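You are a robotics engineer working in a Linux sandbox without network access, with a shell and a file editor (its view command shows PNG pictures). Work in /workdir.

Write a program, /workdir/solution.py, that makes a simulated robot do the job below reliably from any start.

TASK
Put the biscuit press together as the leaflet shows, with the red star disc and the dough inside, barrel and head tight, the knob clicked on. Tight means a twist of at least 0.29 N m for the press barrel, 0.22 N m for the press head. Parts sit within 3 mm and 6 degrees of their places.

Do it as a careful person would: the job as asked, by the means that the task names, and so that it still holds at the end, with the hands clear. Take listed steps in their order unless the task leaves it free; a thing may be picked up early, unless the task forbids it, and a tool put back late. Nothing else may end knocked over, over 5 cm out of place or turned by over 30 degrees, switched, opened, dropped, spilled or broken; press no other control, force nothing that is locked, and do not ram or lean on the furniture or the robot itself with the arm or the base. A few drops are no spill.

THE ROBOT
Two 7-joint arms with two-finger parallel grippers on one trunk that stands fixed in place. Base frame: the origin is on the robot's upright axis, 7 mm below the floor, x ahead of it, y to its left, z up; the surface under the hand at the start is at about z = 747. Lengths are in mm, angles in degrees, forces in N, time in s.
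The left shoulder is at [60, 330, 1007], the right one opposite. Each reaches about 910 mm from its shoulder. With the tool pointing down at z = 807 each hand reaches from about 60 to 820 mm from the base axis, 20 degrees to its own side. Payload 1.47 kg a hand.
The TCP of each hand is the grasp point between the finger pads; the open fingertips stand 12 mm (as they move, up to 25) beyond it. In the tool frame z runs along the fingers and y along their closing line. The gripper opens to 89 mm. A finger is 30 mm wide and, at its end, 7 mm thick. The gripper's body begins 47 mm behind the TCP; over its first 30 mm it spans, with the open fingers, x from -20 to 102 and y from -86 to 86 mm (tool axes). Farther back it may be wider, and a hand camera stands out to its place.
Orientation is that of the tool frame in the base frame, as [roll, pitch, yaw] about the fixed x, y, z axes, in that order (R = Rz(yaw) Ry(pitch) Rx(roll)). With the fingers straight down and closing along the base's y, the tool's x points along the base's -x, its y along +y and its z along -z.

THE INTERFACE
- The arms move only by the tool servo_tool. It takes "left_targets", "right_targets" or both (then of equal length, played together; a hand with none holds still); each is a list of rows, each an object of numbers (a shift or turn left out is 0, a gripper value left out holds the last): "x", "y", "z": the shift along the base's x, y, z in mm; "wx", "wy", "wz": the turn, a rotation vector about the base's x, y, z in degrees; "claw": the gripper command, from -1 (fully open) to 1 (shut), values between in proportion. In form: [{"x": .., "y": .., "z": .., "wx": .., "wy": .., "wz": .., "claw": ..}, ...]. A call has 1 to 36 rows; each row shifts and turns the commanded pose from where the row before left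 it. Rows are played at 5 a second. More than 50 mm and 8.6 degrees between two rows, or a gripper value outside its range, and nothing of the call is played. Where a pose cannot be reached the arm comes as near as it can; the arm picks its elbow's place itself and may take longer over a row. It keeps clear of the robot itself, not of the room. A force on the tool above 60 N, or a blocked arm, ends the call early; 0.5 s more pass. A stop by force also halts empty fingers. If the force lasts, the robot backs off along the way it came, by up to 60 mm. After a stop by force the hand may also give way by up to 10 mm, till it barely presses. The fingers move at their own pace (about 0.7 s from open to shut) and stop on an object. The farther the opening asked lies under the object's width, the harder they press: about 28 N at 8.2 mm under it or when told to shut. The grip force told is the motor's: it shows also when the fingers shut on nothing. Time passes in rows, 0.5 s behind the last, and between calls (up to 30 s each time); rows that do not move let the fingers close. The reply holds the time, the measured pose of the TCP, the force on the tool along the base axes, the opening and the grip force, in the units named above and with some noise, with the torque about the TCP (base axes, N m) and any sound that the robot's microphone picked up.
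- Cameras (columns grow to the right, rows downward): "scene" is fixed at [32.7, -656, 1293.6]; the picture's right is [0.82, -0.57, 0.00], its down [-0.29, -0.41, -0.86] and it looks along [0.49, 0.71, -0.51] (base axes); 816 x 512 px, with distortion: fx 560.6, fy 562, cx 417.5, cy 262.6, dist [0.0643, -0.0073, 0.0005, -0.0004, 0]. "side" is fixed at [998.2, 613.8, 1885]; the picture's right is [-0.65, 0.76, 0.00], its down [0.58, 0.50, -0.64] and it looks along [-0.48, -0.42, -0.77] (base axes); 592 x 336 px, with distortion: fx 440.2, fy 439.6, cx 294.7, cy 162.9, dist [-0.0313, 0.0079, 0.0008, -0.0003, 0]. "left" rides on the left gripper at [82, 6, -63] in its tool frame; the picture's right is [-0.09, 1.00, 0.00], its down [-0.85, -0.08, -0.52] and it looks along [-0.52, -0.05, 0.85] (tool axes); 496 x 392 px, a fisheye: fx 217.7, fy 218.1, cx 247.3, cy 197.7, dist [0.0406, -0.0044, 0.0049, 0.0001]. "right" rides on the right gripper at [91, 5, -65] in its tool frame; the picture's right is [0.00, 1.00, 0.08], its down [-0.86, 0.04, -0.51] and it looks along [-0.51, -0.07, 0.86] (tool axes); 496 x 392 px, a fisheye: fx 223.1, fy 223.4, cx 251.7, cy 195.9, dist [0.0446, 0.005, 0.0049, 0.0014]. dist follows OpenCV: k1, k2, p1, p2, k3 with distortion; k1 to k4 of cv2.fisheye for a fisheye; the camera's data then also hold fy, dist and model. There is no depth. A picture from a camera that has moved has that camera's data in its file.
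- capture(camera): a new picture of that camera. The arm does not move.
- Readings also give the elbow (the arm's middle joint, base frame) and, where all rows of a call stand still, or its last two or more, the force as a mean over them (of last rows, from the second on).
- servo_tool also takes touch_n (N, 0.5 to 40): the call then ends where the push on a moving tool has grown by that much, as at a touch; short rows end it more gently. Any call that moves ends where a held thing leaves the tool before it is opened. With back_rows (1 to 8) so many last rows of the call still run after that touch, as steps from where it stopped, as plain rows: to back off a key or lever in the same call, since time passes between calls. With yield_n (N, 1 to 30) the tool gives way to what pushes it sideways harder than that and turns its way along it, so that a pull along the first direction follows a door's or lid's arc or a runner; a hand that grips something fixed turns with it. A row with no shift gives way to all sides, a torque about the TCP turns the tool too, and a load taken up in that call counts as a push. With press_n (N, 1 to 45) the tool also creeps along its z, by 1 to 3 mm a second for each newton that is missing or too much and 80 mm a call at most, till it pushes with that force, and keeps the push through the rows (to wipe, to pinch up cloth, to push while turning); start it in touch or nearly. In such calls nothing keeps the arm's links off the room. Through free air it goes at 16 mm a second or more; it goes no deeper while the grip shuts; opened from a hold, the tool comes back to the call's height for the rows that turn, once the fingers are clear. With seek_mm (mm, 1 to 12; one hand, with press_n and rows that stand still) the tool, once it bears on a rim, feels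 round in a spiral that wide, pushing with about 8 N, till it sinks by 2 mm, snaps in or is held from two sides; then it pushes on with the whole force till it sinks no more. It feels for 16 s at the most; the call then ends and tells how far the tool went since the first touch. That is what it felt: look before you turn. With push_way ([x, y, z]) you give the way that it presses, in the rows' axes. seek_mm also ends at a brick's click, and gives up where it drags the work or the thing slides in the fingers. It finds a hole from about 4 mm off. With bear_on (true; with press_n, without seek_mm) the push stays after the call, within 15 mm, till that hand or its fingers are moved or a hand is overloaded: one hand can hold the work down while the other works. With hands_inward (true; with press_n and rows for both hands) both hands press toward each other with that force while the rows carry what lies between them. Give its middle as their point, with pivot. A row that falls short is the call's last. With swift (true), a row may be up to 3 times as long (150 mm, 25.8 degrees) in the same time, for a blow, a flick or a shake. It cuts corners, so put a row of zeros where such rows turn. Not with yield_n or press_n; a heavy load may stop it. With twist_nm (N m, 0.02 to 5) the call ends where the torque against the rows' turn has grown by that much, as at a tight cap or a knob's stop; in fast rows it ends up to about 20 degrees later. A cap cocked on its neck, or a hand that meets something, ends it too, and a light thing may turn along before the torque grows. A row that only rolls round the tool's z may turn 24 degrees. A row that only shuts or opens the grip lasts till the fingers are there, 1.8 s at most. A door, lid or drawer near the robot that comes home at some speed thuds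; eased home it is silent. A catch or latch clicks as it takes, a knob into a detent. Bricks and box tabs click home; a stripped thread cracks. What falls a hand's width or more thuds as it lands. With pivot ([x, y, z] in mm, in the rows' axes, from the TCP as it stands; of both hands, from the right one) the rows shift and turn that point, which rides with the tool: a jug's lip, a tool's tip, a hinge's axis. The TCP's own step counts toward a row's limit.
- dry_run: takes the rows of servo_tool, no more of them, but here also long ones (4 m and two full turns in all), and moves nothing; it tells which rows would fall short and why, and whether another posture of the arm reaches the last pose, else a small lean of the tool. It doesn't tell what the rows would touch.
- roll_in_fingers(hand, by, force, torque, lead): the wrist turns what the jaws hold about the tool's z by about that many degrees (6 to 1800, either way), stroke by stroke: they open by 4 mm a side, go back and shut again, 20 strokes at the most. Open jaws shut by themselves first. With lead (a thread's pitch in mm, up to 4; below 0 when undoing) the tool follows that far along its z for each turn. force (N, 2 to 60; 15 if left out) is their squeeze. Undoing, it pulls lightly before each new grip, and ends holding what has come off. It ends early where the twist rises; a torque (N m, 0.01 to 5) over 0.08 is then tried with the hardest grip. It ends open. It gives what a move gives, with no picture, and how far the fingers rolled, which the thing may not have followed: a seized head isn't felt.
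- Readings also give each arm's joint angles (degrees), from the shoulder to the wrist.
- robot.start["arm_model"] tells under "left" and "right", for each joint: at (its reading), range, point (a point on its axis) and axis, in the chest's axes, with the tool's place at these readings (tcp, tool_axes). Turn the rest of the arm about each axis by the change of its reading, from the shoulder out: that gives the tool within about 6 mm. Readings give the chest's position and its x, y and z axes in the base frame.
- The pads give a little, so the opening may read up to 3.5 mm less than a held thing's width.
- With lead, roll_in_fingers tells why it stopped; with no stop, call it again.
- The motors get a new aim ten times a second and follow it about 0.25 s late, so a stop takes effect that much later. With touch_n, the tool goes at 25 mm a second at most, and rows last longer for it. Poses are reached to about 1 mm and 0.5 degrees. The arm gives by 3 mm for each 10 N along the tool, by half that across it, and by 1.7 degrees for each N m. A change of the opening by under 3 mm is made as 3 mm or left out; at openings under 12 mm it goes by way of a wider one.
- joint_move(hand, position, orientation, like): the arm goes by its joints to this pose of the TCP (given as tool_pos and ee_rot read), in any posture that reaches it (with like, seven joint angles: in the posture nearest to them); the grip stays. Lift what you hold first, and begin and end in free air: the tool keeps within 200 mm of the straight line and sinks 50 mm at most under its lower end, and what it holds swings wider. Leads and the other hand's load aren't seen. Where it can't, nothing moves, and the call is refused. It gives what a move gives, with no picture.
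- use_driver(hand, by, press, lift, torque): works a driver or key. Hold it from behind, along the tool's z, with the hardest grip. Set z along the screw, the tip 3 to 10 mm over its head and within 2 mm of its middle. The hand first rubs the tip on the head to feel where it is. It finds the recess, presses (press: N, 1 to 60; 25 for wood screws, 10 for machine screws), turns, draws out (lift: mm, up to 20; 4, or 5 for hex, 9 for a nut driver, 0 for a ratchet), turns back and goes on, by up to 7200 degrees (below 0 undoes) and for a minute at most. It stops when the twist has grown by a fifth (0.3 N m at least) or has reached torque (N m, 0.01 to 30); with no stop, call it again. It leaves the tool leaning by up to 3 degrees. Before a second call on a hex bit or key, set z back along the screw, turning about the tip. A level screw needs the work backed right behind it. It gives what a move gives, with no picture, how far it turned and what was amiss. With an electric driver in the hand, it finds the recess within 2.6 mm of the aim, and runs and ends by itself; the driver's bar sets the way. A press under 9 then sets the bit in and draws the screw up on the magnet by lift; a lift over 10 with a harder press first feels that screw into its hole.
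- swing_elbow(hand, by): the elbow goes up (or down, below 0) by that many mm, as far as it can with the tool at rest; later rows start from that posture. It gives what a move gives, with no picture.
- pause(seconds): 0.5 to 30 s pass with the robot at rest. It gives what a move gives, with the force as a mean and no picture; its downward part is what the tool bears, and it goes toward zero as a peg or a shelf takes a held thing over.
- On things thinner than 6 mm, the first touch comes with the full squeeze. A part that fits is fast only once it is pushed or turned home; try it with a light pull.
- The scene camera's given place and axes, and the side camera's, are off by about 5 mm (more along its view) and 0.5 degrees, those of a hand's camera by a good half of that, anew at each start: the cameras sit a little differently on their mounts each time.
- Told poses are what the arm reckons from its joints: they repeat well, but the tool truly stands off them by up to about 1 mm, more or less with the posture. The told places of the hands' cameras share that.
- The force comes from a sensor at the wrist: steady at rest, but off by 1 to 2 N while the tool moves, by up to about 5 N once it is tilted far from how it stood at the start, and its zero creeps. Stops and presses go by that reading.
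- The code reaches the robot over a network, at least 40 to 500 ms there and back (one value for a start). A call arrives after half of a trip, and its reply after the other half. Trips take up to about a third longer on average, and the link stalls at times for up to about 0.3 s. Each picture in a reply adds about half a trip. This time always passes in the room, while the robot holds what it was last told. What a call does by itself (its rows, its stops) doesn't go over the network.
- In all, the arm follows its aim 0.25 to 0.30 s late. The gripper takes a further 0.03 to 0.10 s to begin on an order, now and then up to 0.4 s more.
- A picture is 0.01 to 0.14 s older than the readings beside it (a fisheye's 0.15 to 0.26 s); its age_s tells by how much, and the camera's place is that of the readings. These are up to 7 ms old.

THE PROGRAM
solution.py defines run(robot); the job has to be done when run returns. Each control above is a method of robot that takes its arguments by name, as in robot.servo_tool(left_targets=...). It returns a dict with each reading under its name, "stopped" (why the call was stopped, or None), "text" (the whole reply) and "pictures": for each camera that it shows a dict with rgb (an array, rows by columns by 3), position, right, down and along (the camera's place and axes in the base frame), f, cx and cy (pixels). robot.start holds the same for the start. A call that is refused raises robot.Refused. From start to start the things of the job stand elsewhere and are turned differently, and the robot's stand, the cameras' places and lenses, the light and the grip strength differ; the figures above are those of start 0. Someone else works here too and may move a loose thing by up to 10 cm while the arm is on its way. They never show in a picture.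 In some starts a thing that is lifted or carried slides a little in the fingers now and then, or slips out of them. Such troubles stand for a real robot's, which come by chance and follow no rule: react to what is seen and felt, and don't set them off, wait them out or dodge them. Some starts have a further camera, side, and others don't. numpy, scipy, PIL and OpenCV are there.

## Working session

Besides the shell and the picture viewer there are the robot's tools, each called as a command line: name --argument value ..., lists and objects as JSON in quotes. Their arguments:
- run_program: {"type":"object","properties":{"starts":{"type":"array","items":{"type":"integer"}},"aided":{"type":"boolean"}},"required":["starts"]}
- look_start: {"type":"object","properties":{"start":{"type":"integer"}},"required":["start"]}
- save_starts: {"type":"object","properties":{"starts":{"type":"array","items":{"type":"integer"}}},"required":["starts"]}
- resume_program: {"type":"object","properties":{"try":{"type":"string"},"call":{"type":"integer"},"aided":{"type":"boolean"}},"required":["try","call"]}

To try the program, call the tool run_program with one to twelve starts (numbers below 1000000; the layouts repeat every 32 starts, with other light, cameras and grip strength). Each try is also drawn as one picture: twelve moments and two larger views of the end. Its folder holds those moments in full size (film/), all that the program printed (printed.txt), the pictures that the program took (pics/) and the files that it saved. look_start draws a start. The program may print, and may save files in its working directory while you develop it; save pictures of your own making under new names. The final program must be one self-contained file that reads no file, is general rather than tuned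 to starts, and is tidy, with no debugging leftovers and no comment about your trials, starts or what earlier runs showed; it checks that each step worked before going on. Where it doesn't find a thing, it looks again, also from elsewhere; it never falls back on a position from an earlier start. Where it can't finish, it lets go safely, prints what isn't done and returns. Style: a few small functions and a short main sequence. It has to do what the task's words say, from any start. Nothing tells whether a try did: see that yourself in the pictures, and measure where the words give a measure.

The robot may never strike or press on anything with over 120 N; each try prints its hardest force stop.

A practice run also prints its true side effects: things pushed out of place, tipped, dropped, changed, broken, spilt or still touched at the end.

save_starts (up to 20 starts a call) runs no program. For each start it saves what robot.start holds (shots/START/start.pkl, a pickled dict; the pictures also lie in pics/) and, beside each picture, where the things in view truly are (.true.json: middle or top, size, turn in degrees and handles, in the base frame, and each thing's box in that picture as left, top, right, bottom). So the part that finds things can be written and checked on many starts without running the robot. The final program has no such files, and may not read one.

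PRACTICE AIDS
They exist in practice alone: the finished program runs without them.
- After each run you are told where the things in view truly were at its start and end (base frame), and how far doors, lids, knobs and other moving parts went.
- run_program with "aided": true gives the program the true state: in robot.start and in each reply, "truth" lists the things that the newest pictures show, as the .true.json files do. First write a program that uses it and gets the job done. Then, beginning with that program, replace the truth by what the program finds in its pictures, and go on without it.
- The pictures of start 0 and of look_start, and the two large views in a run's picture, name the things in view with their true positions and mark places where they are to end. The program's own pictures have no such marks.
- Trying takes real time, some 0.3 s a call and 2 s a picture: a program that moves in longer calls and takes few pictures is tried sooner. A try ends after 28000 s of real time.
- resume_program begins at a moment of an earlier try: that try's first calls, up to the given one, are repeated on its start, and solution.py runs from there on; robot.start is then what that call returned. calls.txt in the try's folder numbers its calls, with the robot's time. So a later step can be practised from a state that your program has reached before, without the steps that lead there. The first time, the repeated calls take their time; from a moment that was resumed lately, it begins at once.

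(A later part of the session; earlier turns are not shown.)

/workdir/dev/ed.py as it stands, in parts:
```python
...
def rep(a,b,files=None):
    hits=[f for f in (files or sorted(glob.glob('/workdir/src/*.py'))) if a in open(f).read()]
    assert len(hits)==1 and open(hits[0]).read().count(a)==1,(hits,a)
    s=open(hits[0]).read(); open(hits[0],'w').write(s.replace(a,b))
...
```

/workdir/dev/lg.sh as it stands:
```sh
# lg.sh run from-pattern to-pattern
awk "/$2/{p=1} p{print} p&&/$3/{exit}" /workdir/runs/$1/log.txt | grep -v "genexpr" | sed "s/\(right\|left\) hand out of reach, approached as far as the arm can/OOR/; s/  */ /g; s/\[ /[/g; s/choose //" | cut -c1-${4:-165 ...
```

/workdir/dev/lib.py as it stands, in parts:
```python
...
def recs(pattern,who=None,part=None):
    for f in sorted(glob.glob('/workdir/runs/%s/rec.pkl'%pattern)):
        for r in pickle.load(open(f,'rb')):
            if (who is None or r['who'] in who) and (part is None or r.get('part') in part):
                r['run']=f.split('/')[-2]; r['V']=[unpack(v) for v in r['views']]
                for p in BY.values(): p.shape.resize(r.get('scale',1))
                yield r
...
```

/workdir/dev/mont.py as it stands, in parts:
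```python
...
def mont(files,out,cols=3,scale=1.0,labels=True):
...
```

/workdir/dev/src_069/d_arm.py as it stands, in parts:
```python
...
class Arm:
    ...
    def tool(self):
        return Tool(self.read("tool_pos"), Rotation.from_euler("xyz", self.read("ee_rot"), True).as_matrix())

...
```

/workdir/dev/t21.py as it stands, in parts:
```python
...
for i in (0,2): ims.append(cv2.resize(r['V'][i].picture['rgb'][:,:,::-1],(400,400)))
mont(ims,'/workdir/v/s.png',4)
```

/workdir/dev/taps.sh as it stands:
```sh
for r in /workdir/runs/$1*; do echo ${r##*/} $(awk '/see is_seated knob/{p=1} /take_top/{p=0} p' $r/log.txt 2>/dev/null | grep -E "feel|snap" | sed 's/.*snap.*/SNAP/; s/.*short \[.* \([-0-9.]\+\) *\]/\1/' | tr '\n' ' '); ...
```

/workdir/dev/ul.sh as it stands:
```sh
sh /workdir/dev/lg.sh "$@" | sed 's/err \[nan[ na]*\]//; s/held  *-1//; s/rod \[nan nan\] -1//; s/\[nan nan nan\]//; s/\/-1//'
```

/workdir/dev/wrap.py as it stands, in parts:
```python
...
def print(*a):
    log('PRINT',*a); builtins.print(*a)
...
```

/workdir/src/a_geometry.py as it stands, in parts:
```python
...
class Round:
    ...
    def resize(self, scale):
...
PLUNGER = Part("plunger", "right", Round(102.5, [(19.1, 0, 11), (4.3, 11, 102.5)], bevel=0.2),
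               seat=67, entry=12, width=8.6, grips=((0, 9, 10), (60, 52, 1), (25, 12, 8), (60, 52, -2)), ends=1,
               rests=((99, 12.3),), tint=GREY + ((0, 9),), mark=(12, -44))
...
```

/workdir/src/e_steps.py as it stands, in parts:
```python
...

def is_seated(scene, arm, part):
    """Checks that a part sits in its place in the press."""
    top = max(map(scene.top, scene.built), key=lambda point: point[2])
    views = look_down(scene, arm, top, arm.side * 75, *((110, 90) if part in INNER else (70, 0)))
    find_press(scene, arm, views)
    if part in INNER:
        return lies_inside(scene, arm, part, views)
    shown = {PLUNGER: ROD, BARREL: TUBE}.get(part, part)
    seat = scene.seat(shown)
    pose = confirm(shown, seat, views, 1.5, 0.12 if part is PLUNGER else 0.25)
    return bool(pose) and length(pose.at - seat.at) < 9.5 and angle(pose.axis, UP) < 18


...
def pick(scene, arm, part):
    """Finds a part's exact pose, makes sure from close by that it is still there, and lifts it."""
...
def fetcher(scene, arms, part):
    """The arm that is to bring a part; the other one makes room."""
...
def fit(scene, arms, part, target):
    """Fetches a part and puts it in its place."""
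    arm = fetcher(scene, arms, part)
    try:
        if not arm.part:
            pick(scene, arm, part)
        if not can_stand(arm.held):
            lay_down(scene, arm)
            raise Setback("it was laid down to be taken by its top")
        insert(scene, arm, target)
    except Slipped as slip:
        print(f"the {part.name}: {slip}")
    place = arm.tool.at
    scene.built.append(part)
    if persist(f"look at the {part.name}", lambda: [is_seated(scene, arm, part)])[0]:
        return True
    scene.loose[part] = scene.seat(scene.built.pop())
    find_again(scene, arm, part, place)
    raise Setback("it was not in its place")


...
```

```bash
cd /workdir; sh dev/ul.sh 072_start153 "is_seated plunger" "screw the head tight" | cut -c1-150 | head -40; sh dev/ul.sh 072_start152 "check_hold star" "pick sealing" | cut -c1-120 | grep -v check_hold; sh dev/taps.sh 072
```

```text
 415 682 see is_seated plunger s 0.39 oc 0.11 d [0.3 -1. -1.3]  tilt 0
 415 682 plan_grasp cost 3.1 [594.6 -235.9 786.9] x [1. -0.1 -0. ] z [-0. 0. -1.] [69.3 53.4] gaps [4.3 19.4 30. ]
 423 693 see pick head s 0.94 oc 0.00 d [-0.4 -0.5 1.2]  tilt 0
 423 693 plan_grasp cost 1.4 [593.4 -236.4 784.2] x [0.3 -1. 0. ] z [0. 0. -1.] [69.3 53.4] gaps [2.2 17.2 30. ]
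 430 703 see pick head s 1.16 oc 0.00 d [-0. 0.1 1.2]  tilt 0
 431 707 feel False short [-0.2 0.1 -0.8]
 432 709 grip True 53.4 53.2 27.9
 433 711 servo right [592.6, -236.6, 828.4] F [0.5, 0.1, -0.2] row 6 (right hand): the held thing left the tool 
 434 712 PRINT the head: it slipped from the fingers
 443 724 press is_seated 2 0.37 d [-0. -0.2]  
 443 724 see is_seated head s 0.27 oc 0.00 d [-3.9 3.6 -4.7]  tilt 0
 445 729 steady cost -0.7 [402. -33.1 780.2] x [-0.2 0.7 -0.7] z [0.2 -0.7 -0.7] [72] gaps [8.6 30. 30. ]
 454 741 press steady 2 0.18 d [0.8 0.2]  
 457 744 press steady 1 0.32 d [-0.1 0.1]  
 458 749 feel False short [-0.1 -0.8 -0.8]
 459 750 grip True 53.4 53.2 27.9
 467 760 press take_top 2 0.41 d [-0.6 -0.5]  
 470 763 press take_top 1 0.38 d [-0.2 -0.1]  
 472 767 feel False short [-0.4 0.1 -0.2]
 473 768 grip False 53.4 8.4 27.6
 483 785 PRINT screw the head tight: the fingers did not get round it
 89 204 press hover 1 0.30 d [0.2 0.2] 
 90 208 feel True short [1.4 0.1 35.6] 
 99 224 press is_seated 2 0.46 d [-0.1 -0.7] 
 99 224 colour star disc oc 0.00 [58. -3. -110.]  -1
 102 234 feel True short [0.6 -0.2 18.9]
 106 244 feel True short [0.1 -0. 23.8]
 110 255 feel True short [0.1 -0.6 17.2]
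 114 266 feel True short [0.9 -0.4 16.8]
 118 276 feel True short [0.3 0.1 16.7]
 122 287 feel True short [0.6 -0.4 16.8]
 126 298 feel True short [1.3 -0.9 16.8]
 127 300 PRINT look at the star disc: it lay askew
 134 311 press is_seated 2 0.58 d [5.1 -2.7] 
 134 311 colour star disc oc 0.00 [89. -2. -150.]  -1
 137 322 feel True short [0.8 -1.9 4.5]
 139 326 plan_grasp cost 0.2 [541.6 220.6 790.2] x [-0.3 1. -0. ] z [0. -0. -1.] [60.5 44.5] gaps [7.5 9.2 12.1]
 147 340 see pick sealing ring s 1.15 oc 0.00 d [0. 0.4 -0.3]  tilt 0
072_start149 28.8 SNAP 27.5
072_start150 30.5 SNAP 29.1
072_start151 28.9 SNAP 27.7
072_start152 29.5 SNAP 28.
072_start153
072_start154 30.2 SNAP 29.
072_start155 29.8 SNAP 28.5
072_start156 29.4 29.4 29. SNAP 27.4
```

```bash
cd /workdir/dev && cat > p20.py <<'EOF'
from ed import *
rep('''def is_seated(scene, arm, part):
    """Checks that a part sits in its place in the press."""''','''def is_seated(scene, arm, part, doubt=0):
    """Checks that a part sits in its place in the press; doubt asks for a clearer sight of it."""''')
rep("0.12 if part is PLUNGER else 0.25)","doubt + (0.1 if part is PLUNGER else 0.22))")
rep('''    arm = fetcher(scene, arms, part)
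    try:
        if not arm.part:
            pick(scene, arm, part)
        if not can''','''    arm, doubt = fetcher(scene, arms, part), 0
    try:
        if not arm.part:
            pick(scene, arm, part)
        if not can''')
rep('''        print(f"the {part.name}: {slip}")
''','''        print(f"the {part.name}: {slip}")
        doubt = 0.17
''')
rep("lambda: [is_seated(scene, arm, part)])[0]:\n        return True","lambda: is_seated(scene, arm, part, doubt)):\n        return")
EOF
python3 p20.py && cd .. && sh dev/mk.sh; grep -n -A22 "^def fit" src/e_steps.py | tail -12
```

```text
 1492 total
317-        print(f"the {part.name}: {slip}")
318-        doubt = 0.17
319-    place = arm.tool.at
320-    scene.built.append(part)
321-    if persist(f"look at the {part.name}", lambda: is_seated(scene, arm, part, doubt)):
322-        return
323-    scene.loose[part] = scene.seat(scene.built.pop())
324-    find_again(scene, arm, part, place)
325-    raise Setback("it was not in its place")
326-
327-
328-def persist(name, attempt, tries=14):
```

run_program --starts '[157,158,159,160,161,162,163,164]'

```text
start 157: the program ran to its end; ended at 699 s after 422 calls; force stops 0; side effects: none; picture: runs/073_start157/film.png
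truly, at the start (base frame, mm): press foot ring middle [444.0, -143.0, 753.0], turned -59.0 degrees; star disc middle [360.0, 225.0, 770.0], turned 89.0 degrees; sealing ring middle [442.0, 158.0, 769.0], turned 61.0 degrees; dough log middle [436.0, 294.0, 782.0], turned -20.0 degrees; plunger middle [563.0, -218.0, 807.0], turned 107.0 degrees; stop collar middle [633.0, -352.0, 763.0], turned 93.0 degrees; press barrel middle [502.0, 131.0, 778.0], turned 22.0 degrees; press head middle [526.0, -328.0, 764.0], turned 49.0 degrees; plunger knob middle [462.0, -250.0, 769.0], turned -80.0 degrees; diamond disc middle [355.0, 162.0, 770.0], turned -99.0 degrees; flower disc middle [374.0, 281.0, 770.0], turned -99.0 degrees; disc stand middle [451.0, 207.0, 754.0], turned -99.0 degrees; plunger stand middle [521.0, -302.0, 752.0], turned -88.0 degrees
truly, at the end (base frame, mm): press foot ring middle [554.0, -65.0, 768.0], turned -178.0 degrees; star disc middle [555.0, -65.0, 766.0], turned 5.0 degrees; sealing ring middle [555.0, -62.0, 766.0], turned 2.0 degrees; dough log middle [439.0, 286.0, 782.0], turned -19.0 degrees; plunger middle [563.0, -218.0, 807.0], turned 107.0 degrees; stop collar middle [633.0, -352.0, 763.0], turned 93.0 degrees; press barrel middle [554.0, -2.0, 765.0], turned 8.0 degrees; press head middle [526.0, -328.0, 764.0], turned 49.0 degrees; plunger knob middle [462.0, -250.0, 769.0], turned -80.0 degrees; flower disc middle [378.0, 272.0, 770.0], turned -98.0 degrees; plunger stand middle [521.0, -302.0, 752.0], turned -88.0 degrees; diamond disc middle [361.0, 154.0, 770.0], turned -98.0 degrees; disc stand middle [455.0, 201.0, 754.0], turned -98.0 degrees
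set the barrel on: it was not where it had been
set the barrel on: it did not go in
set the barrel on: the press was not to be seen
set the barrel on: the press was not to be seen
set the barrel on: the press was not to be seen
set the barrel on: the press was not to be seen
set the barrel on: the press was not to be seen
set the barrel on: the press was not to be seen
set the barrel on: the press was not to be seen
set the barrel on: the press was not to be seen
set the barrel on: the press was not to be seen
set the barrel on: the press was not to be seen
set the barrel on: the press was not to be seen
set the barrel on: the press was not to be seen
Stopped, as 14 attempts failed. Not done: set the barrel on, screw the barrel tight, put the dough in, put the plunger in, set the head on, screw the head tight, put the collar on, click the knob on, check the press.

start 158: the program ran to its end; ended at 1058 s after 713 calls; force stops 0; side effects: none; picture: runs/073_start158/film.png
truly, at the start (base frame, mm): press foot ring middle [540.0, -4.0, 763.0], turned -14.0 degrees; star disc middle [418.0, 272.0, 779.0], turned 96.0 degrees; sealing ring middle [511.0, 248.0, 777.0], turned 88.0 degrees; dough log middle [524.0, 151.0, 766.0], turned 14.0 degrees; plunger middle [559.0, -411.0, 800.0], turned -110.0 degrees; stop collar middle [602.0, -232.0, 772.0], turned 61.0 degrees; press barrel middle [484.0, 346.0, 787.0], turned -170.0 degrees; press head middle [672.0, -296.0, 773.0], turned -15.0 degrees; plunger knob middle [487.0, -271.0, 778.0], turned 53.0 degrees; plunger stand middle [571.0, -251.0, 762.0], turned -71.0 degrees; diamond disc middle [434.0, 217.0, 779.0], turned -78.0 degrees; flower disc middle [410.0, 329.0, 779.0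], turned -78.0 degrees; disc stand middle [507.0, 291.0, 763.0], turned -78.0 degrees
truly, at the end (base frame, mm): press foot ring middle [544.0, -7.0, 763.0], turned -26.0 degrees; star disc middle [545.0, -7.0, 762.0], turned 54.0 degrees; sealing ring middle [544.0, -7.0, 765.0], turned 58.0 degrees; dough log middle [545.0, -7.0, 790.0], turned 153.0 degrees; plunger middle [545.0, -6.0, 867.0], turned -111.0 degrees; stop collar middle [545.0, -7.0, 882.0], turned 68.0 degrees; press barrel middle [544.0, -7.0, 818.0], turned 35.0 degrees; press head middle [544.0, -7.0, 866.0], turned -73.0 degrees; plunger knob middle [545.0, -6.0, 922.0], turned 53.0 degrees; flower disc middle [410.0, 329.0, 779.0], turned -78.0 degrees; diamond disc middle [434.0, 217.0, 779.0], turned -78.0 degrees; disc stand middle [507.0, 291.0, 763.0], turned -78.0 degrees; plunger stand middle [571.0, -251.0, 762.0], turned -71.0 degrees
The barrel took a twist of 0.46 N m.
put the dough in: it was not where it had been
The head took a twist of 0.39 N m.
The press is put together.

start 159: the program ran to its end; ended at 1041 s after 685 calls; force stops 0; side effects: none; picture: runs/073_start159/film.png
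truly, at the start (base frame, mm): press foot ring middle [417.0, 287.0, 757.0], turned 9.0 degrees; star disc middle [280.0, 460.0, 775.0], turned 102.0 degrees; sealing ring middle [356.0, 413.0, 773.0], turned 70.0 degrees; dough log middle [338.0, 496.0, 786.0], turned -80.0 degrees; plunger middle [453.0, -124.0, 810.0], turned -175.0 degrees; stop collar middle [302.0, -271.0, 767.0], turned -179.0 degrees; press barrel middle [538.0, 473.0, 775.0], turned -57.0 degrees; press head middle [546.0, -293.0, 764.0], turned 167.0 degrees; plunger knob middle [346.0, -45.0, 758.0], turned -85.0 degrees; disc stand middle [367.0, 459.0, 759.0], turned -91.0 degrees; diamond disc middle [278.0, 404.0, 775.0], turned -91.0 degrees; flower disc middle [281.0, 516.0, 775.0], turned -91.0 degrees; biscuit press leaflet middle [702.0, 37.0, 877.0], turned -84.0 degrees; plunger stand middle [430.0, -211.0, 756.0], turned -90.0 degrees
truly, at the end (base frame, mm): press foot ring middle [417.0, -3.0, 757.0], turned 12.0 degrees; star disc middle [417.0, -3.0, 757.0], turned 111.0 degrees; sealing ring middle [417.0, -4.0, 760.0], turned 58.0 degrees; dough log middle [418.0, -3.0, 784.0], turned -102.0 degrees; plunger middle [417.0, -2.0, 861.0], turned -179.0 degrees; stop collar middle [417.0, -3.0, 875.0], turned 172.0 degrees; press barrel middle [417.0, -3.0, 812.0], turned 64.0 degrees; press head middle [417.0, -3.0, 859.0], turned 143.0 degrees; plunger knob middle [417.0, -2.0, 915.0], turned -55.0 degrees; diamond disc middle [279.0, 404.0, 775.0], turned -91.0 degrees; disc stand middle [367.0, 459.0, 759.0], turned -91.0 degrees; flower disc middle [281.0, 516.0, 775.0], turned -91.0 degrees; plunger stand middle [430.0, -210.0, 756.0], turned -90.0 degrees
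The barrel took a twist of 0.47 N m.
The head took a twist of 0.37 N m.
The press is put together.

start 160: the program ran to its end; ended at 1173 s after 719 calls; force stops 1, the hardest at 77 N; side effects: none; picture: runs/073_start160/film.png
truly, at the start (base frame, mm): press foot ring middle [552.0, 163.0, 760.0], turned 147.0 degrees; star disc middle [404.0, 450.0, 777.0], turned 91.0 degrees; sealing ring middle [473.0, 385.0, 776.0], turned 90.0 degrees; dough log middle [297.0, 336.0, 764.0], turned 128.0 degrees; plunger middle [422.0, -217.0, 813.0], turned 36.0 degrees; stop collar middle [537.0, -320.0, 770.0], turned -61.0 degrees; press barrel middle [586.0, 223.0, 769.0], turned -76.0 degrees; press head middle [454.0, -103.0, 755.0], turned -13.0 degrees; plunger knob middle [362.0, -323.0, 761.0], turned 165.0 degrees; diamond disc middle [391.0, 392.0, 777.0], turned -105.0 degrees; plunger stand middle [436.0, -228.0, 759.0], turned -106.0 degrees; disc stand middle [492.0, 427.0, 761.0], turned -105.0 degrees; flower disc middle [423.0, 508.0, 777.0], turned -105.0 degrees; biscuit press leaflet middle [753.0, -5.0, 879.0], turned -91.0 degrees
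truly, at the end (base frame, mm): press foot ring middle [423.0, -6.0, 760.0], turned 131.0 degrees; star disc middle [422.0, -6.0, 760.0], turned 91.0 degrees; sealing ring middle [422.0, -6.0, 763.0], turned 87.0 degrees; dough log middle [422.0, -7.0, 788.0], turned 45.0 degrees; plunger middle [423.0, -6.0, 865.0], turned 35.0 degrees; stop collar middle [423.0, -6.0, 880.0], turned -73.0 degrees; press barrel middle [423.0, -6.0, 816.0], turned -121.0 degrees; press head middle [423.0, -6.0, 864.0], turned -48.0 degrees; plunger knob middle [423.0, -6.0, 920.0], turned -166.0 degrees; diamond disc middle [391.0, 392.0, 777.0], turned -105.0 degrees; flower disc middle [423.0, 508.0, 777.0], turned -105.0 degrees; disc stand middle [492.0, 427.0, 761.0], turned -105.0 degrees; plunger stand middle [436.0, -228.0, 759.0], turned -106.0 degrees
The barrel took a twist of 0.53 N m.
The head took a twist of 0.43 N m.
The press is put together.

start 161: the program ran to its end; ended at 1264 s after 655 calls; force stops 0; side effects: none; picture: runs/073_start161/film.png
truly, at the start (base frame, mm): press foot ring middle [342.0, 7.0, 757.0], turned 102.0 degrees; star disc middle [348.0, 348.0, 774.0], turned 89.0 degrees; sealing ring middle [423.0, 300.0, 772.0], turned -63.0 degrees; dough log middle [493.0, 409.0, 785.0], turned 8.0 degrees; plunger middle [446.0, -152.0, 794.0], turned 179.0 degrees; stop collar middle [326.0, -323.0, 767.0], turned -93.0 degrees; press barrel middle [541.0, 319.0, 781.0], turned 75.0 degrees; press head middle [516.0, -382.0, 768.0], turned -145.0 degrees; plunger knob middle [325.0, -249.0, 773.0], turned 32.0 degrees; diamond disc middle [345.0, 291.0, 774.0], turned -90.0 degrees; flower disc middle [345.0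, 404.0, 774.0], turned -90.0 degrees; disc stand middle [432.0, 348.0, 758.0], turned -90.0 degrees; plunger stand middle [426.0, -313.0, 756.0], turned -95.0 degrees; biscuit press leaflet middle [739.0, -30.0, 877.0], turned -79.0 degrees
truly, at the end (base frame, mm): press foot ring middle [343.0, 5.0, 757.0], turned 98.0 degrees; star disc middle [342.0, 5.0, 757.0], turned 69.0 degrees; sealing ring middle [342.0, 5.0, 760.0], turned -86.0 degrees; dough log middle [343.0, 5.0, 784.0], turned 6.0 degrees; plunger middle [342.0, 4.0, 860.0], turned -178.0 degrees; stop collar middle [342.0, 5.0, 875.0], turned -93.0 degrees; press barrel middle [343.0, 5.0, 812.0], turned 138.0 degrees; press head middle [343.0, 5.0, 859.0], turned -102.0 degrees; plunger knob middle [342.0, 4.0, 914.0], turned 31.0 degrees; flower disc middle [345.0, 404.0, 774.0], turned -90.0 degrees; diamond disc middle [345.0, 291.0, 774.0], turned -90.0 degrees; disc stand middle [432.0, 348.0, 758.0], turned -90.0 degrees; plunger stand middle [426.0, -313.0, 756.0], turned -95.0 degrees
The barrel took a twist of 0.49 N m.
The head took a twist of 0.37 N m.
The press is put together.

start 162: the program ran to its end; ended at 1512 s after 933 calls; force stops 0; side effects: none; picture: runs/073_start162/film.png
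truly, at the start (base frame, mm): press foot ring middle [482.0, 7.0, 758.0], turned 56.0 degrees; star disc middle [284.0, 335.0, 773.0], turned 63.0 degrees; sealing ring middle [360.0, 285.0, 772.0], turned 103.0 degrees; dough log middle [384.0, 148.0, 771.0], turned -137.0 degrees; plunger middle [547.0, -324.0, 813.0], turned 106.0 degrees; stop collar middle [457.0, -430.0, 752.0], turned -70.0 degrees; press barrel middle [472.0, 402.0, 782.0], turned -158.0 degrees; press head middle [462.0, -307.0, 769.0], turned 132.0 degrees; plunger knob middle [366.0, -206.0, 759.0], turned -39.0 degrees; plunger stand middle [418.0, -323.0, 757.0], turned -71.0 degrees; diamond disc middle [278.0, 278.0, 773.0], turned -95.0 degrees; disc stand middle [366.0, 328.0, 758.0], turned -95.0 degrees; flower disc middle [288.0, 392.0, 773.0], turned -95.0 degrees; biscuit press leaflet middle [702.0, -42.0, 877.0], turned -94.0 degrees
truly, at the end (base frame, mm): press foot ring middle [443.0, -12.0, 772.0], turned 111.0 degrees; star disc middle [444.0, -12.0, 772.0], turned 111.0 degrees; dough log middle [402.0, -28.0, 770.0], turned 111.0 degrees; plunger middle [324.0, -58.0, 771.0], turned 113.0 degrees; stop collar middle [433.0, -130.0, 752.0], turned -35.0 degrees; press barrel middle [390.0, -33.0, 772.0], turned 111.0 degrees; press head middle [344.0, -50.0, 772.0], turned -70.0 degrees; plunger knob middle [366.0, -206.0, 759.0], turned -39.0 degrees; flower disc middle [288.0, 392.0, 773.0], turned -95.0 degrees; disc stand middle [366.0, 328.0, 758.0], turned -95.0 degrees; plunger stand middle [418.0, -323.0, 757.0], turned -71.0 degrees; diamond disc middle [278.0, 278.0, 773.0], turned -95.0 degrees
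The barrel took a twist of 0.47 N m.
the plunger: it slipped from the fingers
put the plunger in: it was not in its place
the plunger: it slipped from the fingers
put the plunger in: it was not in its place
The head took a twist of 0.35 N m.
the collar: it slipped from the fingers
put the collar on: it was not in its place
the collar: it slipped from the fingers
look at the collar: the press was not to be seen
look at the collar: the press was not to be seen
look at the collar: the press was not to be seen
look at the collar: the press was not to be seen
look at the collar: the press was not to be seen
look at the collar: the press was not to be seen
look at the collar: the press was not to be seen
look at the collar: the press was not to be seen
look at the collar: the press was not to be seen
look at the collar: the press was not to be seen
look at the collar: the press was not to be seen
look at the collar: the press was not to be seen
look at the collar: the press was not to be seen
look at the collar: the press was not to be seen
Stopped, as 14 attempts failed. Not done: put the collar on, click the knob on, check the press.

start 163: the program ran to its end; ended at 3465 s after 2080 calls; force stops 0; side effects: none; picture: runs/073_start163/film.png
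truly, at the start (base frame, mm): press foot ring middle [677.0, 10.0, 747.0], turned 2.0 degrees; star disc middle [517.0, 354.0, 764.0], turned -124.0 degrees; sealing ring middle [571.0, 278.0, 763.0], turned -111.0 degrees; dough log middle [572.0, 372.0, 775.0], turned 15.0 degrees; plunger middle [792.0, -192.0, 746.0], turned 34.0 degrees; stop collar middle [433.0, -298.0, 741.0], turned -68.0 degrees; press barrel middle [719.0, 429.0, 756.0], turned -41.0 degrees; press head middle [578.0, -294.0, 742.0], turned -42.0 degrees; plunger knob middle [512.0, -170.0, 762.0], turned -100.0 degrees; diamond disc middle [491.0, 299.0, 764.0], turned -111.0 degrees; disc stand middle [594.0, 322.0, 749.0], turned -111.0 degrees; flower disc middle [534.0, 409.0, 764.0], turned -111.0 degrees; biscuit press leaflet middle [885.0, 30.0, 867.0], turned -95.0 degrees; plunger stand middle [576.0, -158.0, 746.0], turned -91.0 degrees
truly, at the end (base frame, mm): press foot ring middle [526.0, -8.0, 747.0], turned -59.0 degrees; star disc middle [525.0, -8.0, 746.0], turned 35.0 degrees; sealing ring middle [526.0, -8.0, 750.0], turned -26.0 degrees; dough log middle [572.0, 372.0, 775.0], turned 15.0 degrees; plunger middle [792.0, -192.0, 746.0], turned 34.0 degrees; stop collar middle [433.0, -298.0, 741.0], turned -68.0 degrees; press barrel middle [526.0, -8.0, 800.0], turned 30.0 degrees; press head middle [578.0, -294.0, 742.0], turned -42.0 degrees; plunger knob middle [512.0, -170.0, 762.0], turned -100.0 degrees; diamond disc middle [491.0, 299.0, 764.0], turned -111.0 degrees; flower disc middle [534.0, 409.0, 764.0], turned -111.0 degrees; disc stand middle [594.0, 322.0, 749.0], turned -111.0 degrees; plunger stand middle [576.0, -158.0, 746.0], turned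 -91.0 degrees
screw the barrel tight: the thread did not take
screw the barrel tight: the thread did not take
screw the barrel tight: the thread did not take
screw the barrel tight: the thread did not take
screw the barrel tight: the thread did not take
screw the barrel tight: the thread did not take
screw the barrel tight: the thread did not take
screw the barrel tight: the thread did not take
screw the barrel tight: the thread did not take
screw the barrel tight: the thread did not take
screw the barrel tight: the thread did not take
screw the barrel tight: the thread did not take
screw the barrel tight: the thread did not take
screw the barrel tight: the thread did not take
Stopped, as 14 attempts failed. Not done: screw the barrel tight, put the dough in, put the plunger in, set the head on, screw the head tight, put the collar on, click the knob on, check the press.

start 164: the program ran to its end; ended at 1180 s after 724 calls; force stops 0; side effects: none; picture: runs/073_start164/film.png
truly, at the start (base frame, mm): press foot ring middle [463.0, 168.0, 759.0], turned -94.0 degrees; star disc middle [318.0, 374.0, 776.0], turned 64.0 degrees; sealing ring middle [406.0, 326.0, 774.0], turned -100.0 degrees; dough log middle [572.0, 278.0, 773.0], turned -72.0 degrees; plunger middle [545.0, -180.0, 813.0], turned -115.0 degrees; stop collar middle [547.0, -67.0, 754.0], turned 37.0 degrees; press barrel middle [361.0, 507.0, 776.0], turned 144.0 degrees; press head middle [329.0, -276.0, 766.0], turned 28.0 degrees; plunger knob middle [482.0, -161.0, 776.0], turned -92.0 degrees; flower disc middle [318.0, 430.0, 776.0], turned -88.0 degrees; disc stand middle [405.0, 377.0, 760.0], turned -88.0 degrees; plunger stand middle [469.0, -217.0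, 759.0], turned -89.0 degrees; diamond disc middle [323.0, 316.0, 776.0], turned -88.0 degrees; biscuit press leaflet middle [748.0, 47.0, 879.0], turned -92.0 degrees
truly, at the end (base frame, mm): press foot ring middle [437.0, -12.0, 759.0], turned -98.0 degrees; star disc middle [437.0, -12.0, 759.0], turned 42.0 degrees; sealing ring middle [436.0, -12.0, 762.0], turned -123.0 degrees; dough log middle [436.0, -12.0, 787.0], turned -79.0 degrees; plunger middle [437.0, -12.0, 865.0], turned -115.0 degrees; stop collar middle [437.0, -12.0, 880.0], turned 24.0 degrees; press barrel middle [437.0, -12.0, 815.0], turned 90.0 degrees; press head middle [437.0, -12.0, 864.0], turned -13.0 degrees; plunger knob middle [437.0, -12.0, 920.0], turned -92.0 degrees; flower disc middle [318.0, 430.0, 776.0], turned -88.0 degrees; diamond disc middle [323.0, 316.0, 776.0], turned -88.0 degrees; disc stand middle [405.0, 377.0, 760.0], turned -88.0 degrees; plunger stand middle [469.0, -218.0, 759.0], turned -88.0 degrees
set the barrel on: its other end has to go down
The barrel took a twist of 0.51 N m.
The head took a twist of 0.34 N m.
The press is put together.
```

```bash
cd /workdir; sh dev/ul.sh 073_start157 "colour sealing" "not to be seen" | cut -c1-140 | uniq -w 40; echo; sh dev/ul.sh 073_start163 "colour sealing" "is_seated barrel" | cut -c1-140 | uniq -w 40
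```

```text
 167 293 colour sealing ring oc 0.00 [-50. -29. -38.]  -1
 170 304 feel True short [1.4 -1.2 4.7]
 172 307 plan_grasp cost 0.5 [490.3 161.7 789.6] x [0.3 -0.7 0.6] z [0.2 -0.6 -0.8] [61.5 45.5] gaps [6. 6.8 23.1]
 180 322 UNSEEN pick barrel s 0.09 oc 0.00 d [0. 0. 0.]  tilt 90
 197 348 SEARCH barrel 4 0.60 [512.1 126.5 776.8]  tilt 90
 197 348 PRINT set the barrel on: it was not where it had been
 197 348 plan_grasp cost 0.2 [499.5 157.2 788.8] x [0.3 -0.7 0.6] z [0.2 -0.6 -0.8] [61.5 45.5] gaps [6. 13.3 22.3]
 205 361 see pick barrel s 0.60 oc 0.00 d [0.4 -0.7 -0.6]  tilt 89
 205 361 plan_grasp cost 0.4 [499.8 156.3 788.4] x [0.3 -0.7 0.6] z [0.2 -0.6 -0.8] [61.5 45.5] gaps [5.2 13.7 21.9]
 211 369 see pick barrel s 0.60 oc 0.00 d [-0.6 0.5 0.2]  tilt 90
 212 374 feel False short [1.2 0.8 -0.1]
 213 375 grip True 45.5 44.9 27.7
 214 378 hover cost -1.1 [432.5 3.9 850.6] x [0.2 0.6 -0.8] z [-0.2 -0.7 -0.6] [57.9] gaps [30. 30. 30.]
 220 389 press hover 2 0.55 d [0.5 -0.9] 
 223 393 see check_hold barrel s 0.94 oc 0.01 d [0.6 -0.1 1.4]  tilt 0
 223 393 press hover 1 0.51 d [-0. -0.6] 
 225 398 feel True short [0.9 -0.6 13.5] 
 228 403 feel False short [0.1 0.2 -0.5] 
 230 409 feel True short [-0.2 0.4 7.1] 
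 230 409 hook depth 0.4
 232 412 feel True short [-0.3 -0.7 13.3] 
 235 416 feel True short [0.4 -0.1 3.7] 
 235 416 hook depth 0.0
 239 443 feel True short [0.2 -0.5 14.9] 
 241 446 PRINT set the barrel on: it did not go in
 242 447 plan_grasp cost -0.2 [550.3 30.8 780.1] x [-0. -0.8 0.6] z [-0. -0.6 -0.8] [61.5 45.5] gaps [13.6 30. 30. ]
 248 454 see pick barrel s 0.81 oc 0.00 d [4.1 0.6 -5.3]  tilt 92
 248 454 plan_grasp cost -0.0 [553.8 31.9 773.4] x [0. -0.7 0.7] z [0. -0.7 -0.7] [61.5 45.5] gaps [7. 29.2 30. ]
 254 462 see pick barrel s 0.86 oc 0.00 d [-0.2 0.7 0.3]  tilt 93
 255 467 feel False short [-0.5 0.1 -0.5]
 256 469 grip True 45.5 45.6 27.6
 257 471 hover cost -1.1 [432.8 2.6 850.5] x [0.2 0.6 -0.8] z [-0.2 -0.7 -0.6] [58.6] gaps [30. 30. 30.]
 264 484 press hover 2 0.13 d [-93.1 -59.4] 
 270 492 press hover 4 0.07 d [7.3 7.9] 
 270 492 PRINT set the barrel on: the press was not to be seen

 167 268 colour sealing ring oc 0.00 [-34. -23. -34.]  -1
 170 278 feel True short [0.2 -0.4 4.9]
 172 281 plan_grasp cost 8.6 [711. 436. 772.1] x [0.7 -0.6 0.5] z [0.4 -0.3 -0.9] [59.2 43.2] gaps [5.2 10. 11.8]
 180 293 see pick barrel s 0.61 oc 0.00 d [-1.8 1.9 -2.6]  tilt 88
 180 293 plan_grasp cost 8.5 [709.6 437.6 770. ] x [0.7 -0.6 0.5] z [0.4 -0.3 -0.9] [59.2 43.2] gaps [7.9 8.1 12. ]
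 186 300 see pick barrel s 0.75 oc 0.00 d [-0.6 -0.3 1. ]  tilt 89
 187 304 feel False short [-0.5 0.5 0.3]
 188 306 grip True 43.2 43.2 27.9
 189 308 hover cost -1.1 [531.3 16.2 822.4] x [0.1 0.5 -0.9] z [-0.2 -0.8 -0.5] [56.2] gaps [28.9 30. 30. ]
 195 318 press hover 2 0.63 d [0.3 -0.5] 
 199 323 see check_hold barrel s 0.51 oc 0.00 d [-0.1 0.7 -1.9]  tilt 7
 199 323 see check_hold barrel s 0.48 oc 0.00 d [-2.7 -7.7 7.2]  tilt 0
 199 323 see check_hold barrel s 0.58 oc 0.00 d [2.3 2.6 -2. ]  tilt 8
 199 323 press hover 1 0.64 d [0.2 -0.3] 
 202 328 feel True short [-0.2 0.8 13. ] 
 205 332 feel False short [-0.2 -0.2 0.3] 
 207 338 feel True short [0. -0.2 6.1] 
 207 338 hook depth 3.9
 218 352 press is_seated 2 0.35 d [-2.7 -9.3] 
 218 352 see is_seated barrel s 0.67 oc 0.00 d [-0.1 0.6 -6.5]  tilt 0
```

```bash
cd /workdir && sh dev/ul.sh 073_start162 "collar on: it was not" "not to be seen" | cut -c1-150 | uniq -w 40; grep -h "hook depth" runs/0[567]*/log.txt | awk '{print $NF}' | sort -n | tr '\n' ' '
```

```text
 742 1263 PRINT put the collar on: it was not in its place
 742 1263 plan_grasp cost 1.0 [414.6 -172.1 772.6] x [-0.3 -0.9 0. ] z [0. -0. -1.] [37.4 21.4] gaps [3.5 12.9 13.8]
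 750 1276 see pick collar s 0.87 oc 0.00 d [0. 0.2 1.7]  tilt 0
 750 1276 plan_grasp cost 0.1 [414.7 -172.4 774.3] x [-0.3 -1. 0. ] z [0. 0. -1.] [37.4 21.4] gaps [5.6 10.3 13.6]
 756 1284 see pick collar s 0.87 oc 0.00 d [0.1 1.3 -2.4]  tilt 0
 757 1289 feel False short [0.2 -0.1 -0.8]
 758 1290 grip True 21.4 21.6 27.8
 759 1292 hover cost -0.5 [480.4 1.6 945.4] x [0.3 -1. 0. ] z [0. -0. -1.] [34.6] gaps [30. 30. 30.]
 760 1294 servo right [421.6, -87.4, 902.7] F [0.4, -0.2, -0.2] row 6 (right hand): the held thing left the tool 
 761 1296 PRINT the collar: it slipped from the fingers
 769 1306 press is_seated 2 0.09 d [-73.8 -107.2]  
 775 1313 press is_seated 4 -0.01 d [9.9 0.1]  
 775 1313 PRINT look at the collar: the press was not to be seen
0.0 0.0 0.0 0.0 0.0 0.0 0.0 0.0 0.0 0.0 0.0 0.0 0.0 0.0 0.0 0.0 0.0 0.0 0.0 0.0 0.2 0.4 0.9 1.5 1.7 1.9 1.9 1.9 2.0 2.0 2.0 2.1 2.1 2.2 2.2 2.4 2.4 2.4 2.4 2.4 2.4 2.4 2.5 2.5 2.5 2.5 2.6 2.6 2.6 2.7 2.7 2.7 2.7 2.7 2.7 2.7 2.8 2.8 2.8 2.8 2.8 2.8 2.9 2.9 2.9 2.9 2.9 3.0 3.0 3.0 3.0 3.0 3.0 3.1 3.1 3.1 3.1 3.1 3.1 3.2 3.2 3.2 3.2 3.2 3.3 3.3 3.3 3.3 3.3 3.3 3.4 3.4 3.4 3.4 3.5 3.5 3.6 3.6 3.6 3.6 3.7 3.7 3.7 3.7 3.8 3.8 3.8 3.9 4.0 4.0 4.3 7.9 8.2 8.2 8.2 8.3 8.3 8.3 8.3 8.4 8.5 8.5 8.5 8.6 8.6 8.6 8.6 8.6 8.6 8.6 8.7 8.7 8.7 8.7 8.7 8.7 8.8 8.8 8.8 8.8 8.8 8.8 8.9 9.0 9.0 9.0 9.0 9.2 9.2 
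```

```bash
cd /workdir && sed -n '758,772p' runs/073_start162/calls.txt | cut -c1-200; cd dev; cat > t26.py <<'EOF'
from lib import *
ims=[]
for r in recs('073_start162'):
    if 700<r.get('n',0)<772:
        print(r['n'],r['who'],r.get('by'),[v.tool.at.round() for v in r['V']][:4],r.get('found'))
        if r['who']!='pick' or len(r['V'])==2:
            for v in r['V'][:4]:
                im=cv2.resize(v.picture['rgb'][:,:,::-1],(372,294)); cv2.putText(im,'%d %s'%(r['n'],r['who']),(3,12),0,.45,(0,255,255),1); ims.append(im)
mont(ims,'/workdir/v/s.png',4)
EOF
python3 t26.py
```

```text
758 1290.3 s servo_tool
759 1292.3 s servo_tool
760 1294.1 s servo_tool
761 1295.5 s pause
762 1297.7 s servo_tool
763 1299.0 s servo_tool
764 1301.0 s servo_tool
765 1302.3 s pause
766 1302.5 s capture
767 1304.6 s servo_tool
768 1305.8 s pause
769 1306.1 s capture
770 1308.3 s servo_tool
771 1309.6 s pause
772 1309.8 s capture
702 press is_seated [array([427., -12., 986.]), array([533.,  18., 986.])] [480.    1.3 743.5]
702 is_seated None [array([427., -12., 986.]), array([533.,  18., 986.])] None
710 pick None [array([ 493., -372.,  872.]), array([ 389., -409.,  868.])] None
716 pick None [array([ 457., -429.,  818.])] None
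728 press is_seated [array([426., -13., 986.]), array([533.,  15., 986.])] [480.4   1.7 743.5]
728 is_seated None [array([426., -13., 986.]), array([533.,  15., 986.])] None
742 search None [array([476., -14., 913.]), array([369., -43., 913.]), array([386., -13., 914.]), array([ 414., -118.,  914.])] None
750 pick None [array([ 371., -124.,  871.]), array([ 476., -159.,  872.])] None
756 pick None [array([ 415., -172.,  820.])] None
769 press is_seated [array([428., -12., 987.]), array([533.,  16., 986.])] [ 406.6 -105.6  743.5]
```

View /workdir/v/s.png

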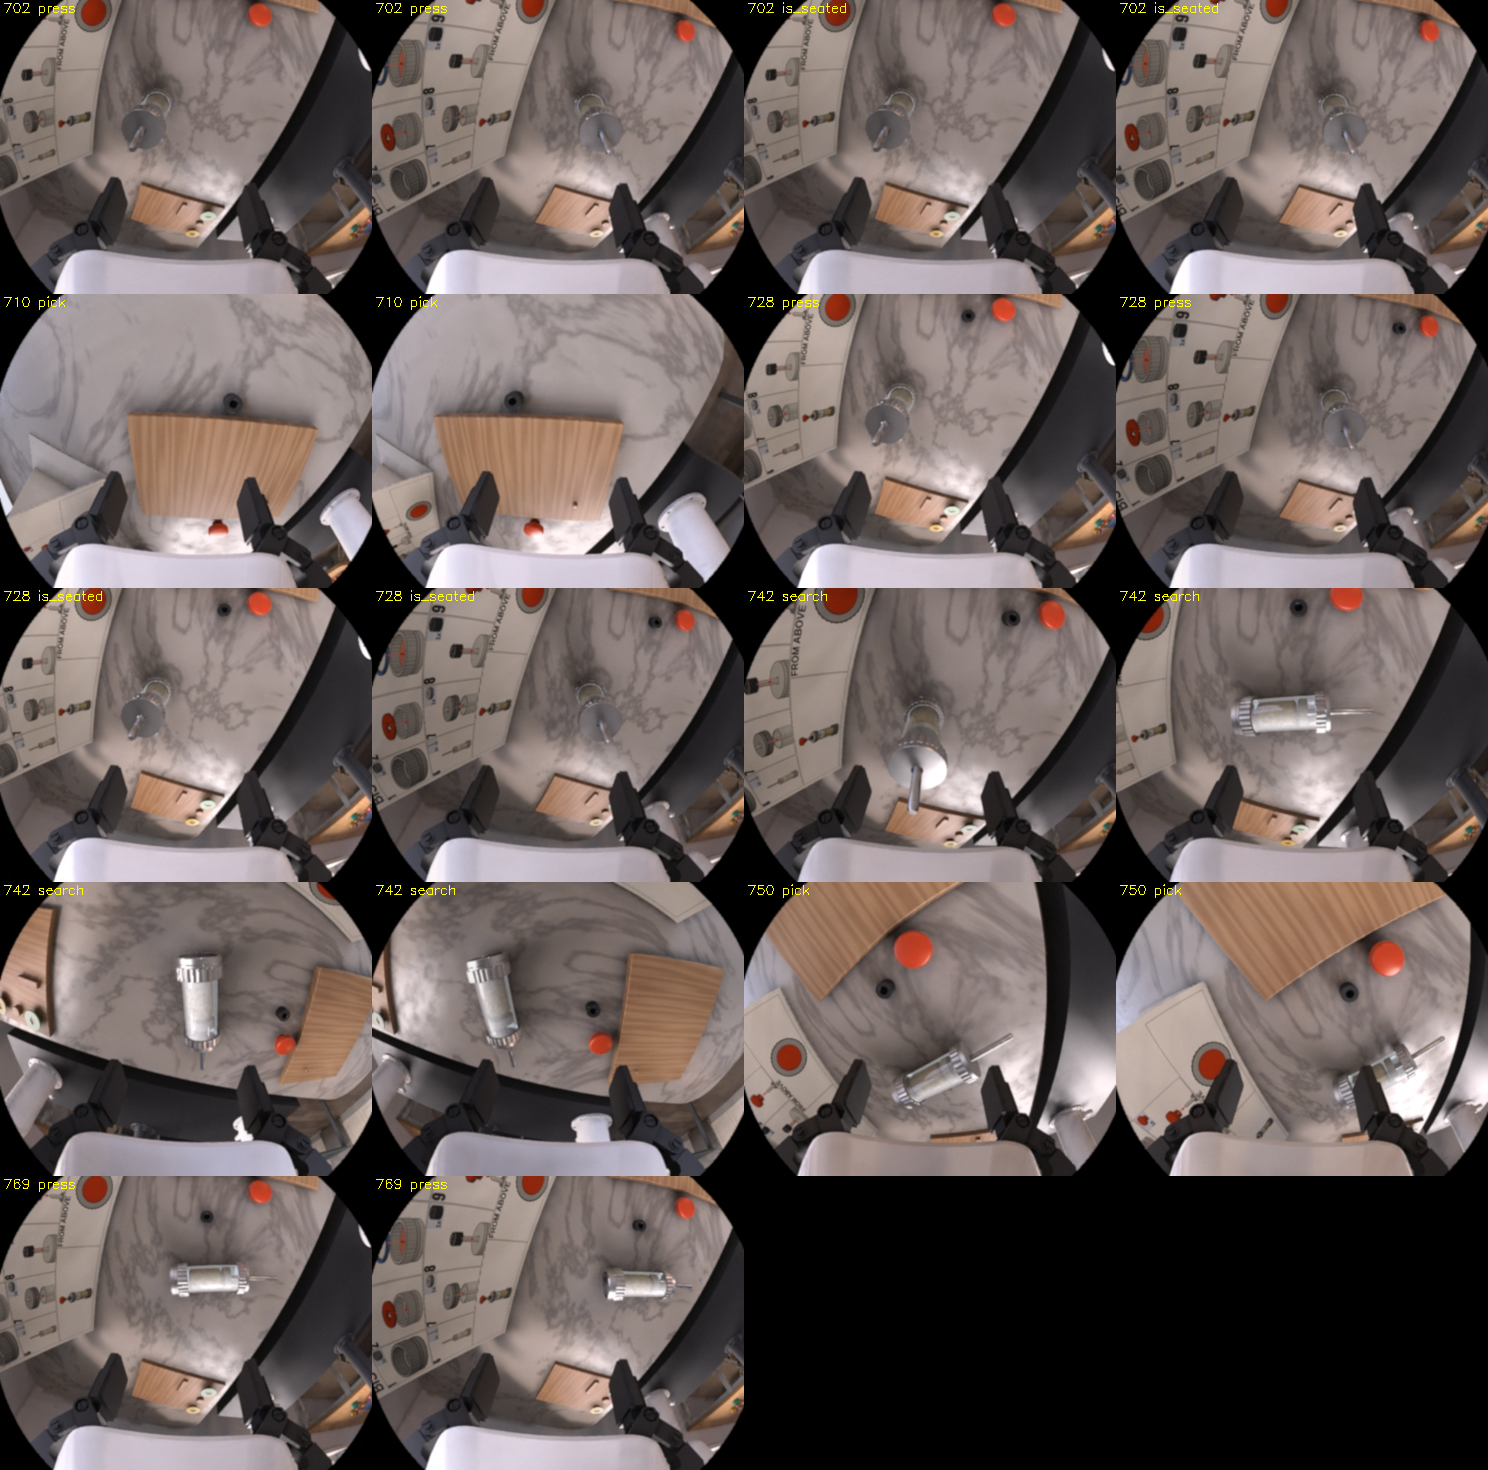

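```bash
cd /workdir && cat dev/b10.py | head -40; cat > solution.py <<'EOF'
import numpy as np
def run(robot):
    def show(tag):
        r=robot.pause(seconds=0.7); t={x['name']:x for x in robot.capture(camera='left')['truth']}
        print(tag,r['left_tool_pos'],r['left_ft_force'],[(t[n]['centre'],t[n]['tilt']) for n in('press foot ring','press barrel') if n in t])
    show('down')
    for z in (5,7,20):
        robot.servo_tool(left_targets=[{'z':z},{'z':0}]); show('up')
EOF
```

```text
import numpy as np,re
def log(*a):
    with open('log.txt','a') as f: print(*a,file=f)
def run(robot):
    S={"z":0}
    def play(rows,**k): return robot.servo_tool(right_targets=rows,**k)
    def tr():
        r=robot.capture(camera='right'); t={x['name']:x for x in r.get('truth') or []}
        return [(t[n]['centre'],t[n]['tilt']) for n in('plunger knob','plunger') if n in t]
    for dy in (0,3.5,-7):
        play([{"y":dy},S])
        r=play([{"z":-2.9}]*14+[S],touch_n=2.5); log(dy,r['right_tool_pos'],r['right_ft_force'],tr())
        a=play([{"z":3,"x":2},S,S,S]); b=play([{"x":-4},S,S,S]); play([{"x":2},S])
        log('   wiggle',a['right_ft_force'],b['right_ft_force'],a['left_ft_force'],b['left_ft_force'],tr())
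        play([{"z":10},{"z":10},S])
    play([{"z":30},S])
    for i in range(30):
        r=robot.joint_move(hand='right',position=[450,-300-50*(i%2),1060],orientation=[180,0,-60])
        if i%6==0 or r['stopped']: log(i,r['left_tool_pos'],r['left_ft_force'],r['stopped'])
```

resume_program --try "073_start157" --call 230 --aided true

```text
start 157: the program ran to its end; ended at 420 s after 11 calls; force stops 0; side effects: press barrel is still touched; picture: runs/074_start157/film.png
truly, at the start (base frame, mm): press foot ring middle [444.0, -143.0, 753.0], turned -59.0 degrees; star disc middle [360.0, 225.0, 770.0], turned 89.0 degrees; sealing ring middle [442.0, 158.0, 769.0], turned 61.0 degrees; dough log middle [436.0, 294.0, 782.0], turned -20.0 degrees; plunger middle [563.0, -218.0, 807.0], turned 107.0 degrees; stop collar middle [633.0, -352.0, 763.0], turned 93.0 degrees; press barrel middle [502.0, 131.0, 778.0], turned 22.0 degrees; press head middle [526.0, -328.0, 764.0], turned 49.0 degrees; plunger knob middle [462.0, -250.0, 769.0], turned -80.0 degrees; diamond disc middle [355.0, 162.0, 770.0], turned -99.0 degrees; flower disc middle [374.0, 281.0, 770.0], turned -99.0 degrees; disc stand middle [451.0, 207.0, 754.0], turned -99.0 degrees; plunger stand middle [521.0, -302.0, 752.0], turned -88.0 degrees
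truly, at the end (base frame, mm): press foot ring middle [429.0, -13.0, 785.0], turned -59.0 degrees; star disc middle [429.0, -14.0, 785.0], turned 86.0 degrees; sealing ring middle [429.0, -14.0, 788.0], turned 109.0 degrees; dough log middle [439.0, 286.0, 782.0], turned -19.0 degrees; plunger middle [563.0, -218.0, 807.0], turned 107.0 degrees; stop collar middle [633.0, -352.0, 763.0], turned 93.0 degrees; press barrel middle [429.0, -12.0, 848.0], turned 86.0 degrees; press head middle [526.0, -328.0, 764.0], turned 49.0 degrees; plunger knob middle [462.0, -250.0, 769.0], turned -80.0 degrees; diamond disc middle [361.0, 154.0, 770.0], turned -98.0 degrees; disc stand middle [455.0, 201.0, 754.0], turned -98.0 degrees; flower disc middle [378.0, 272.0, 770.0], turned -98.0 degrees; biscuit press leaflet middle [771.0, 36.0, 872.0], turned -81.0 degrees; plunger stand middle [521.0, -302.0, 752.0], turned -88.0 degrees
down [431.7, -0.9, 850.3] [0.1, 0.4, 0.6] [([429.0, -12.0, 754.0], 1), ([429.0, -11.0, 817.0], 1)]
up [431.5, -2.6, 855.2] [0.1, 0.2, -1.4] [([429.0, -14.0, 758.0], 2), ([429.0, -12.0, 821.0], 2)]
up [430.9, -1.6, 862.3] [-0.1, -0.3, -1.4] [([428.0, -13.0, 765.0], 2), ([429.0, -11.0, 828.0], 2)]
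up [431.5, -1.9, 882.2] [0.0, 0.2, -1.3] [([429.0, -14.0, 785.0], 2), ([429.0, -12.0, 848.0], 2)]
```

resume_program --try "073_start157" --call 225 --aided true

```text
start 157: the program ran to its end; ended at 409 s after 11 calls; force stops 0; side effects: press barrel is still touched; picture: runs/075_start157/film.png
truly, at the start (base frame, mm): press foot ring middle [444.0, -143.0, 753.0], turned -59.0 degrees; star disc middle [360.0, 225.0, 770.0], turned 89.0 degrees; sealing ring middle [442.0, 158.0, 769.0], turned 61.0 degrees; dough log middle [436.0, 294.0, 782.0], turned -20.0 degrees; plunger middle [563.0, -218.0, 807.0], turned 107.0 degrees; stop collar middle [633.0, -352.0, 763.0], turned 93.0 degrees; press barrel middle [502.0, 131.0, 778.0], turned 22.0 degrees; press head middle [526.0, -328.0, 764.0], turned 49.0 degrees; plunger knob middle [462.0, -250.0, 769.0], turned -80.0 degrees; diamond disc middle [355.0, 162.0, 770.0], turned -99.0 degrees; flower disc middle [374.0, 281.0, 770.0], turned -99.0 degrees; disc stand middle [451.0, 207.0, 754.0], turned -99.0 degrees; plunger stand middle [521.0, -302.0, 752.0], turned -88.0 degrees
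truly, at the end (base frame, mm): press foot ring middle [430.0, -9.0, 753.0], turned -59.0 degrees; star disc middle [430.0, -9.0, 753.0], turned 87.0 degrees; sealing ring middle [430.0, -9.0, 756.0], turned 109.0 degrees; dough log middle [439.0, 286.0, 782.0], turned -19.0 degrees; plunger middle [563.0, -218.0, 807.0], turned 107.0 degrees; stop collar middle [633.0, -352.0, 763.0], turned 93.0 degrees; press barrel middle [436.0, -9.0, 850.0], turned 86.0 degrees; press head middle [526.0, -328.0, 764.0], turned 49.0 degrees; plunger knob middle [462.0, -250.0, 769.0], turned -80.0 degrees; diamond disc middle [361.0, 154.0, 770.0], turned -98.0 degrees; disc stand middle [455.0, 201.0, 754.0], turned -98.0 degrees; flower disc middle [378.0, 272.0, 770.0], turned -98.0 degrees; biscuit press leaflet middle [771.0, 36.0, 872.0], turned -81.0 degrees; plunger stand middle [521.0, -302.0, 752.0], turned -88.0 degrees
down [439.0, 1.2, 850.4] [-0.2, 0.2, 0.4] [([430.0, -9.0, 753.0], 0), ([436.0, -9.0, 818.0], 1)]
up [438.9, 0.8, 855.9] [0.1, -0.2, -0.3] [([430.0, -9.0, 753.0], 0), ([436.0, -9.0, 823.0], 1)]
up [438.8, 1.0, 862.9] [0.4, 0.1, -0.2] [([430.0, -9.0, 753.0], 0), ([436.0, -9.0, 830.0], 1)]
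up [438.5, 0.9, 882.4] [-0.2, -0.2, 0.3] [([430.0, -9.0, 753.0], 0), ([436.0, -9.0, 850.0], 1)]
```

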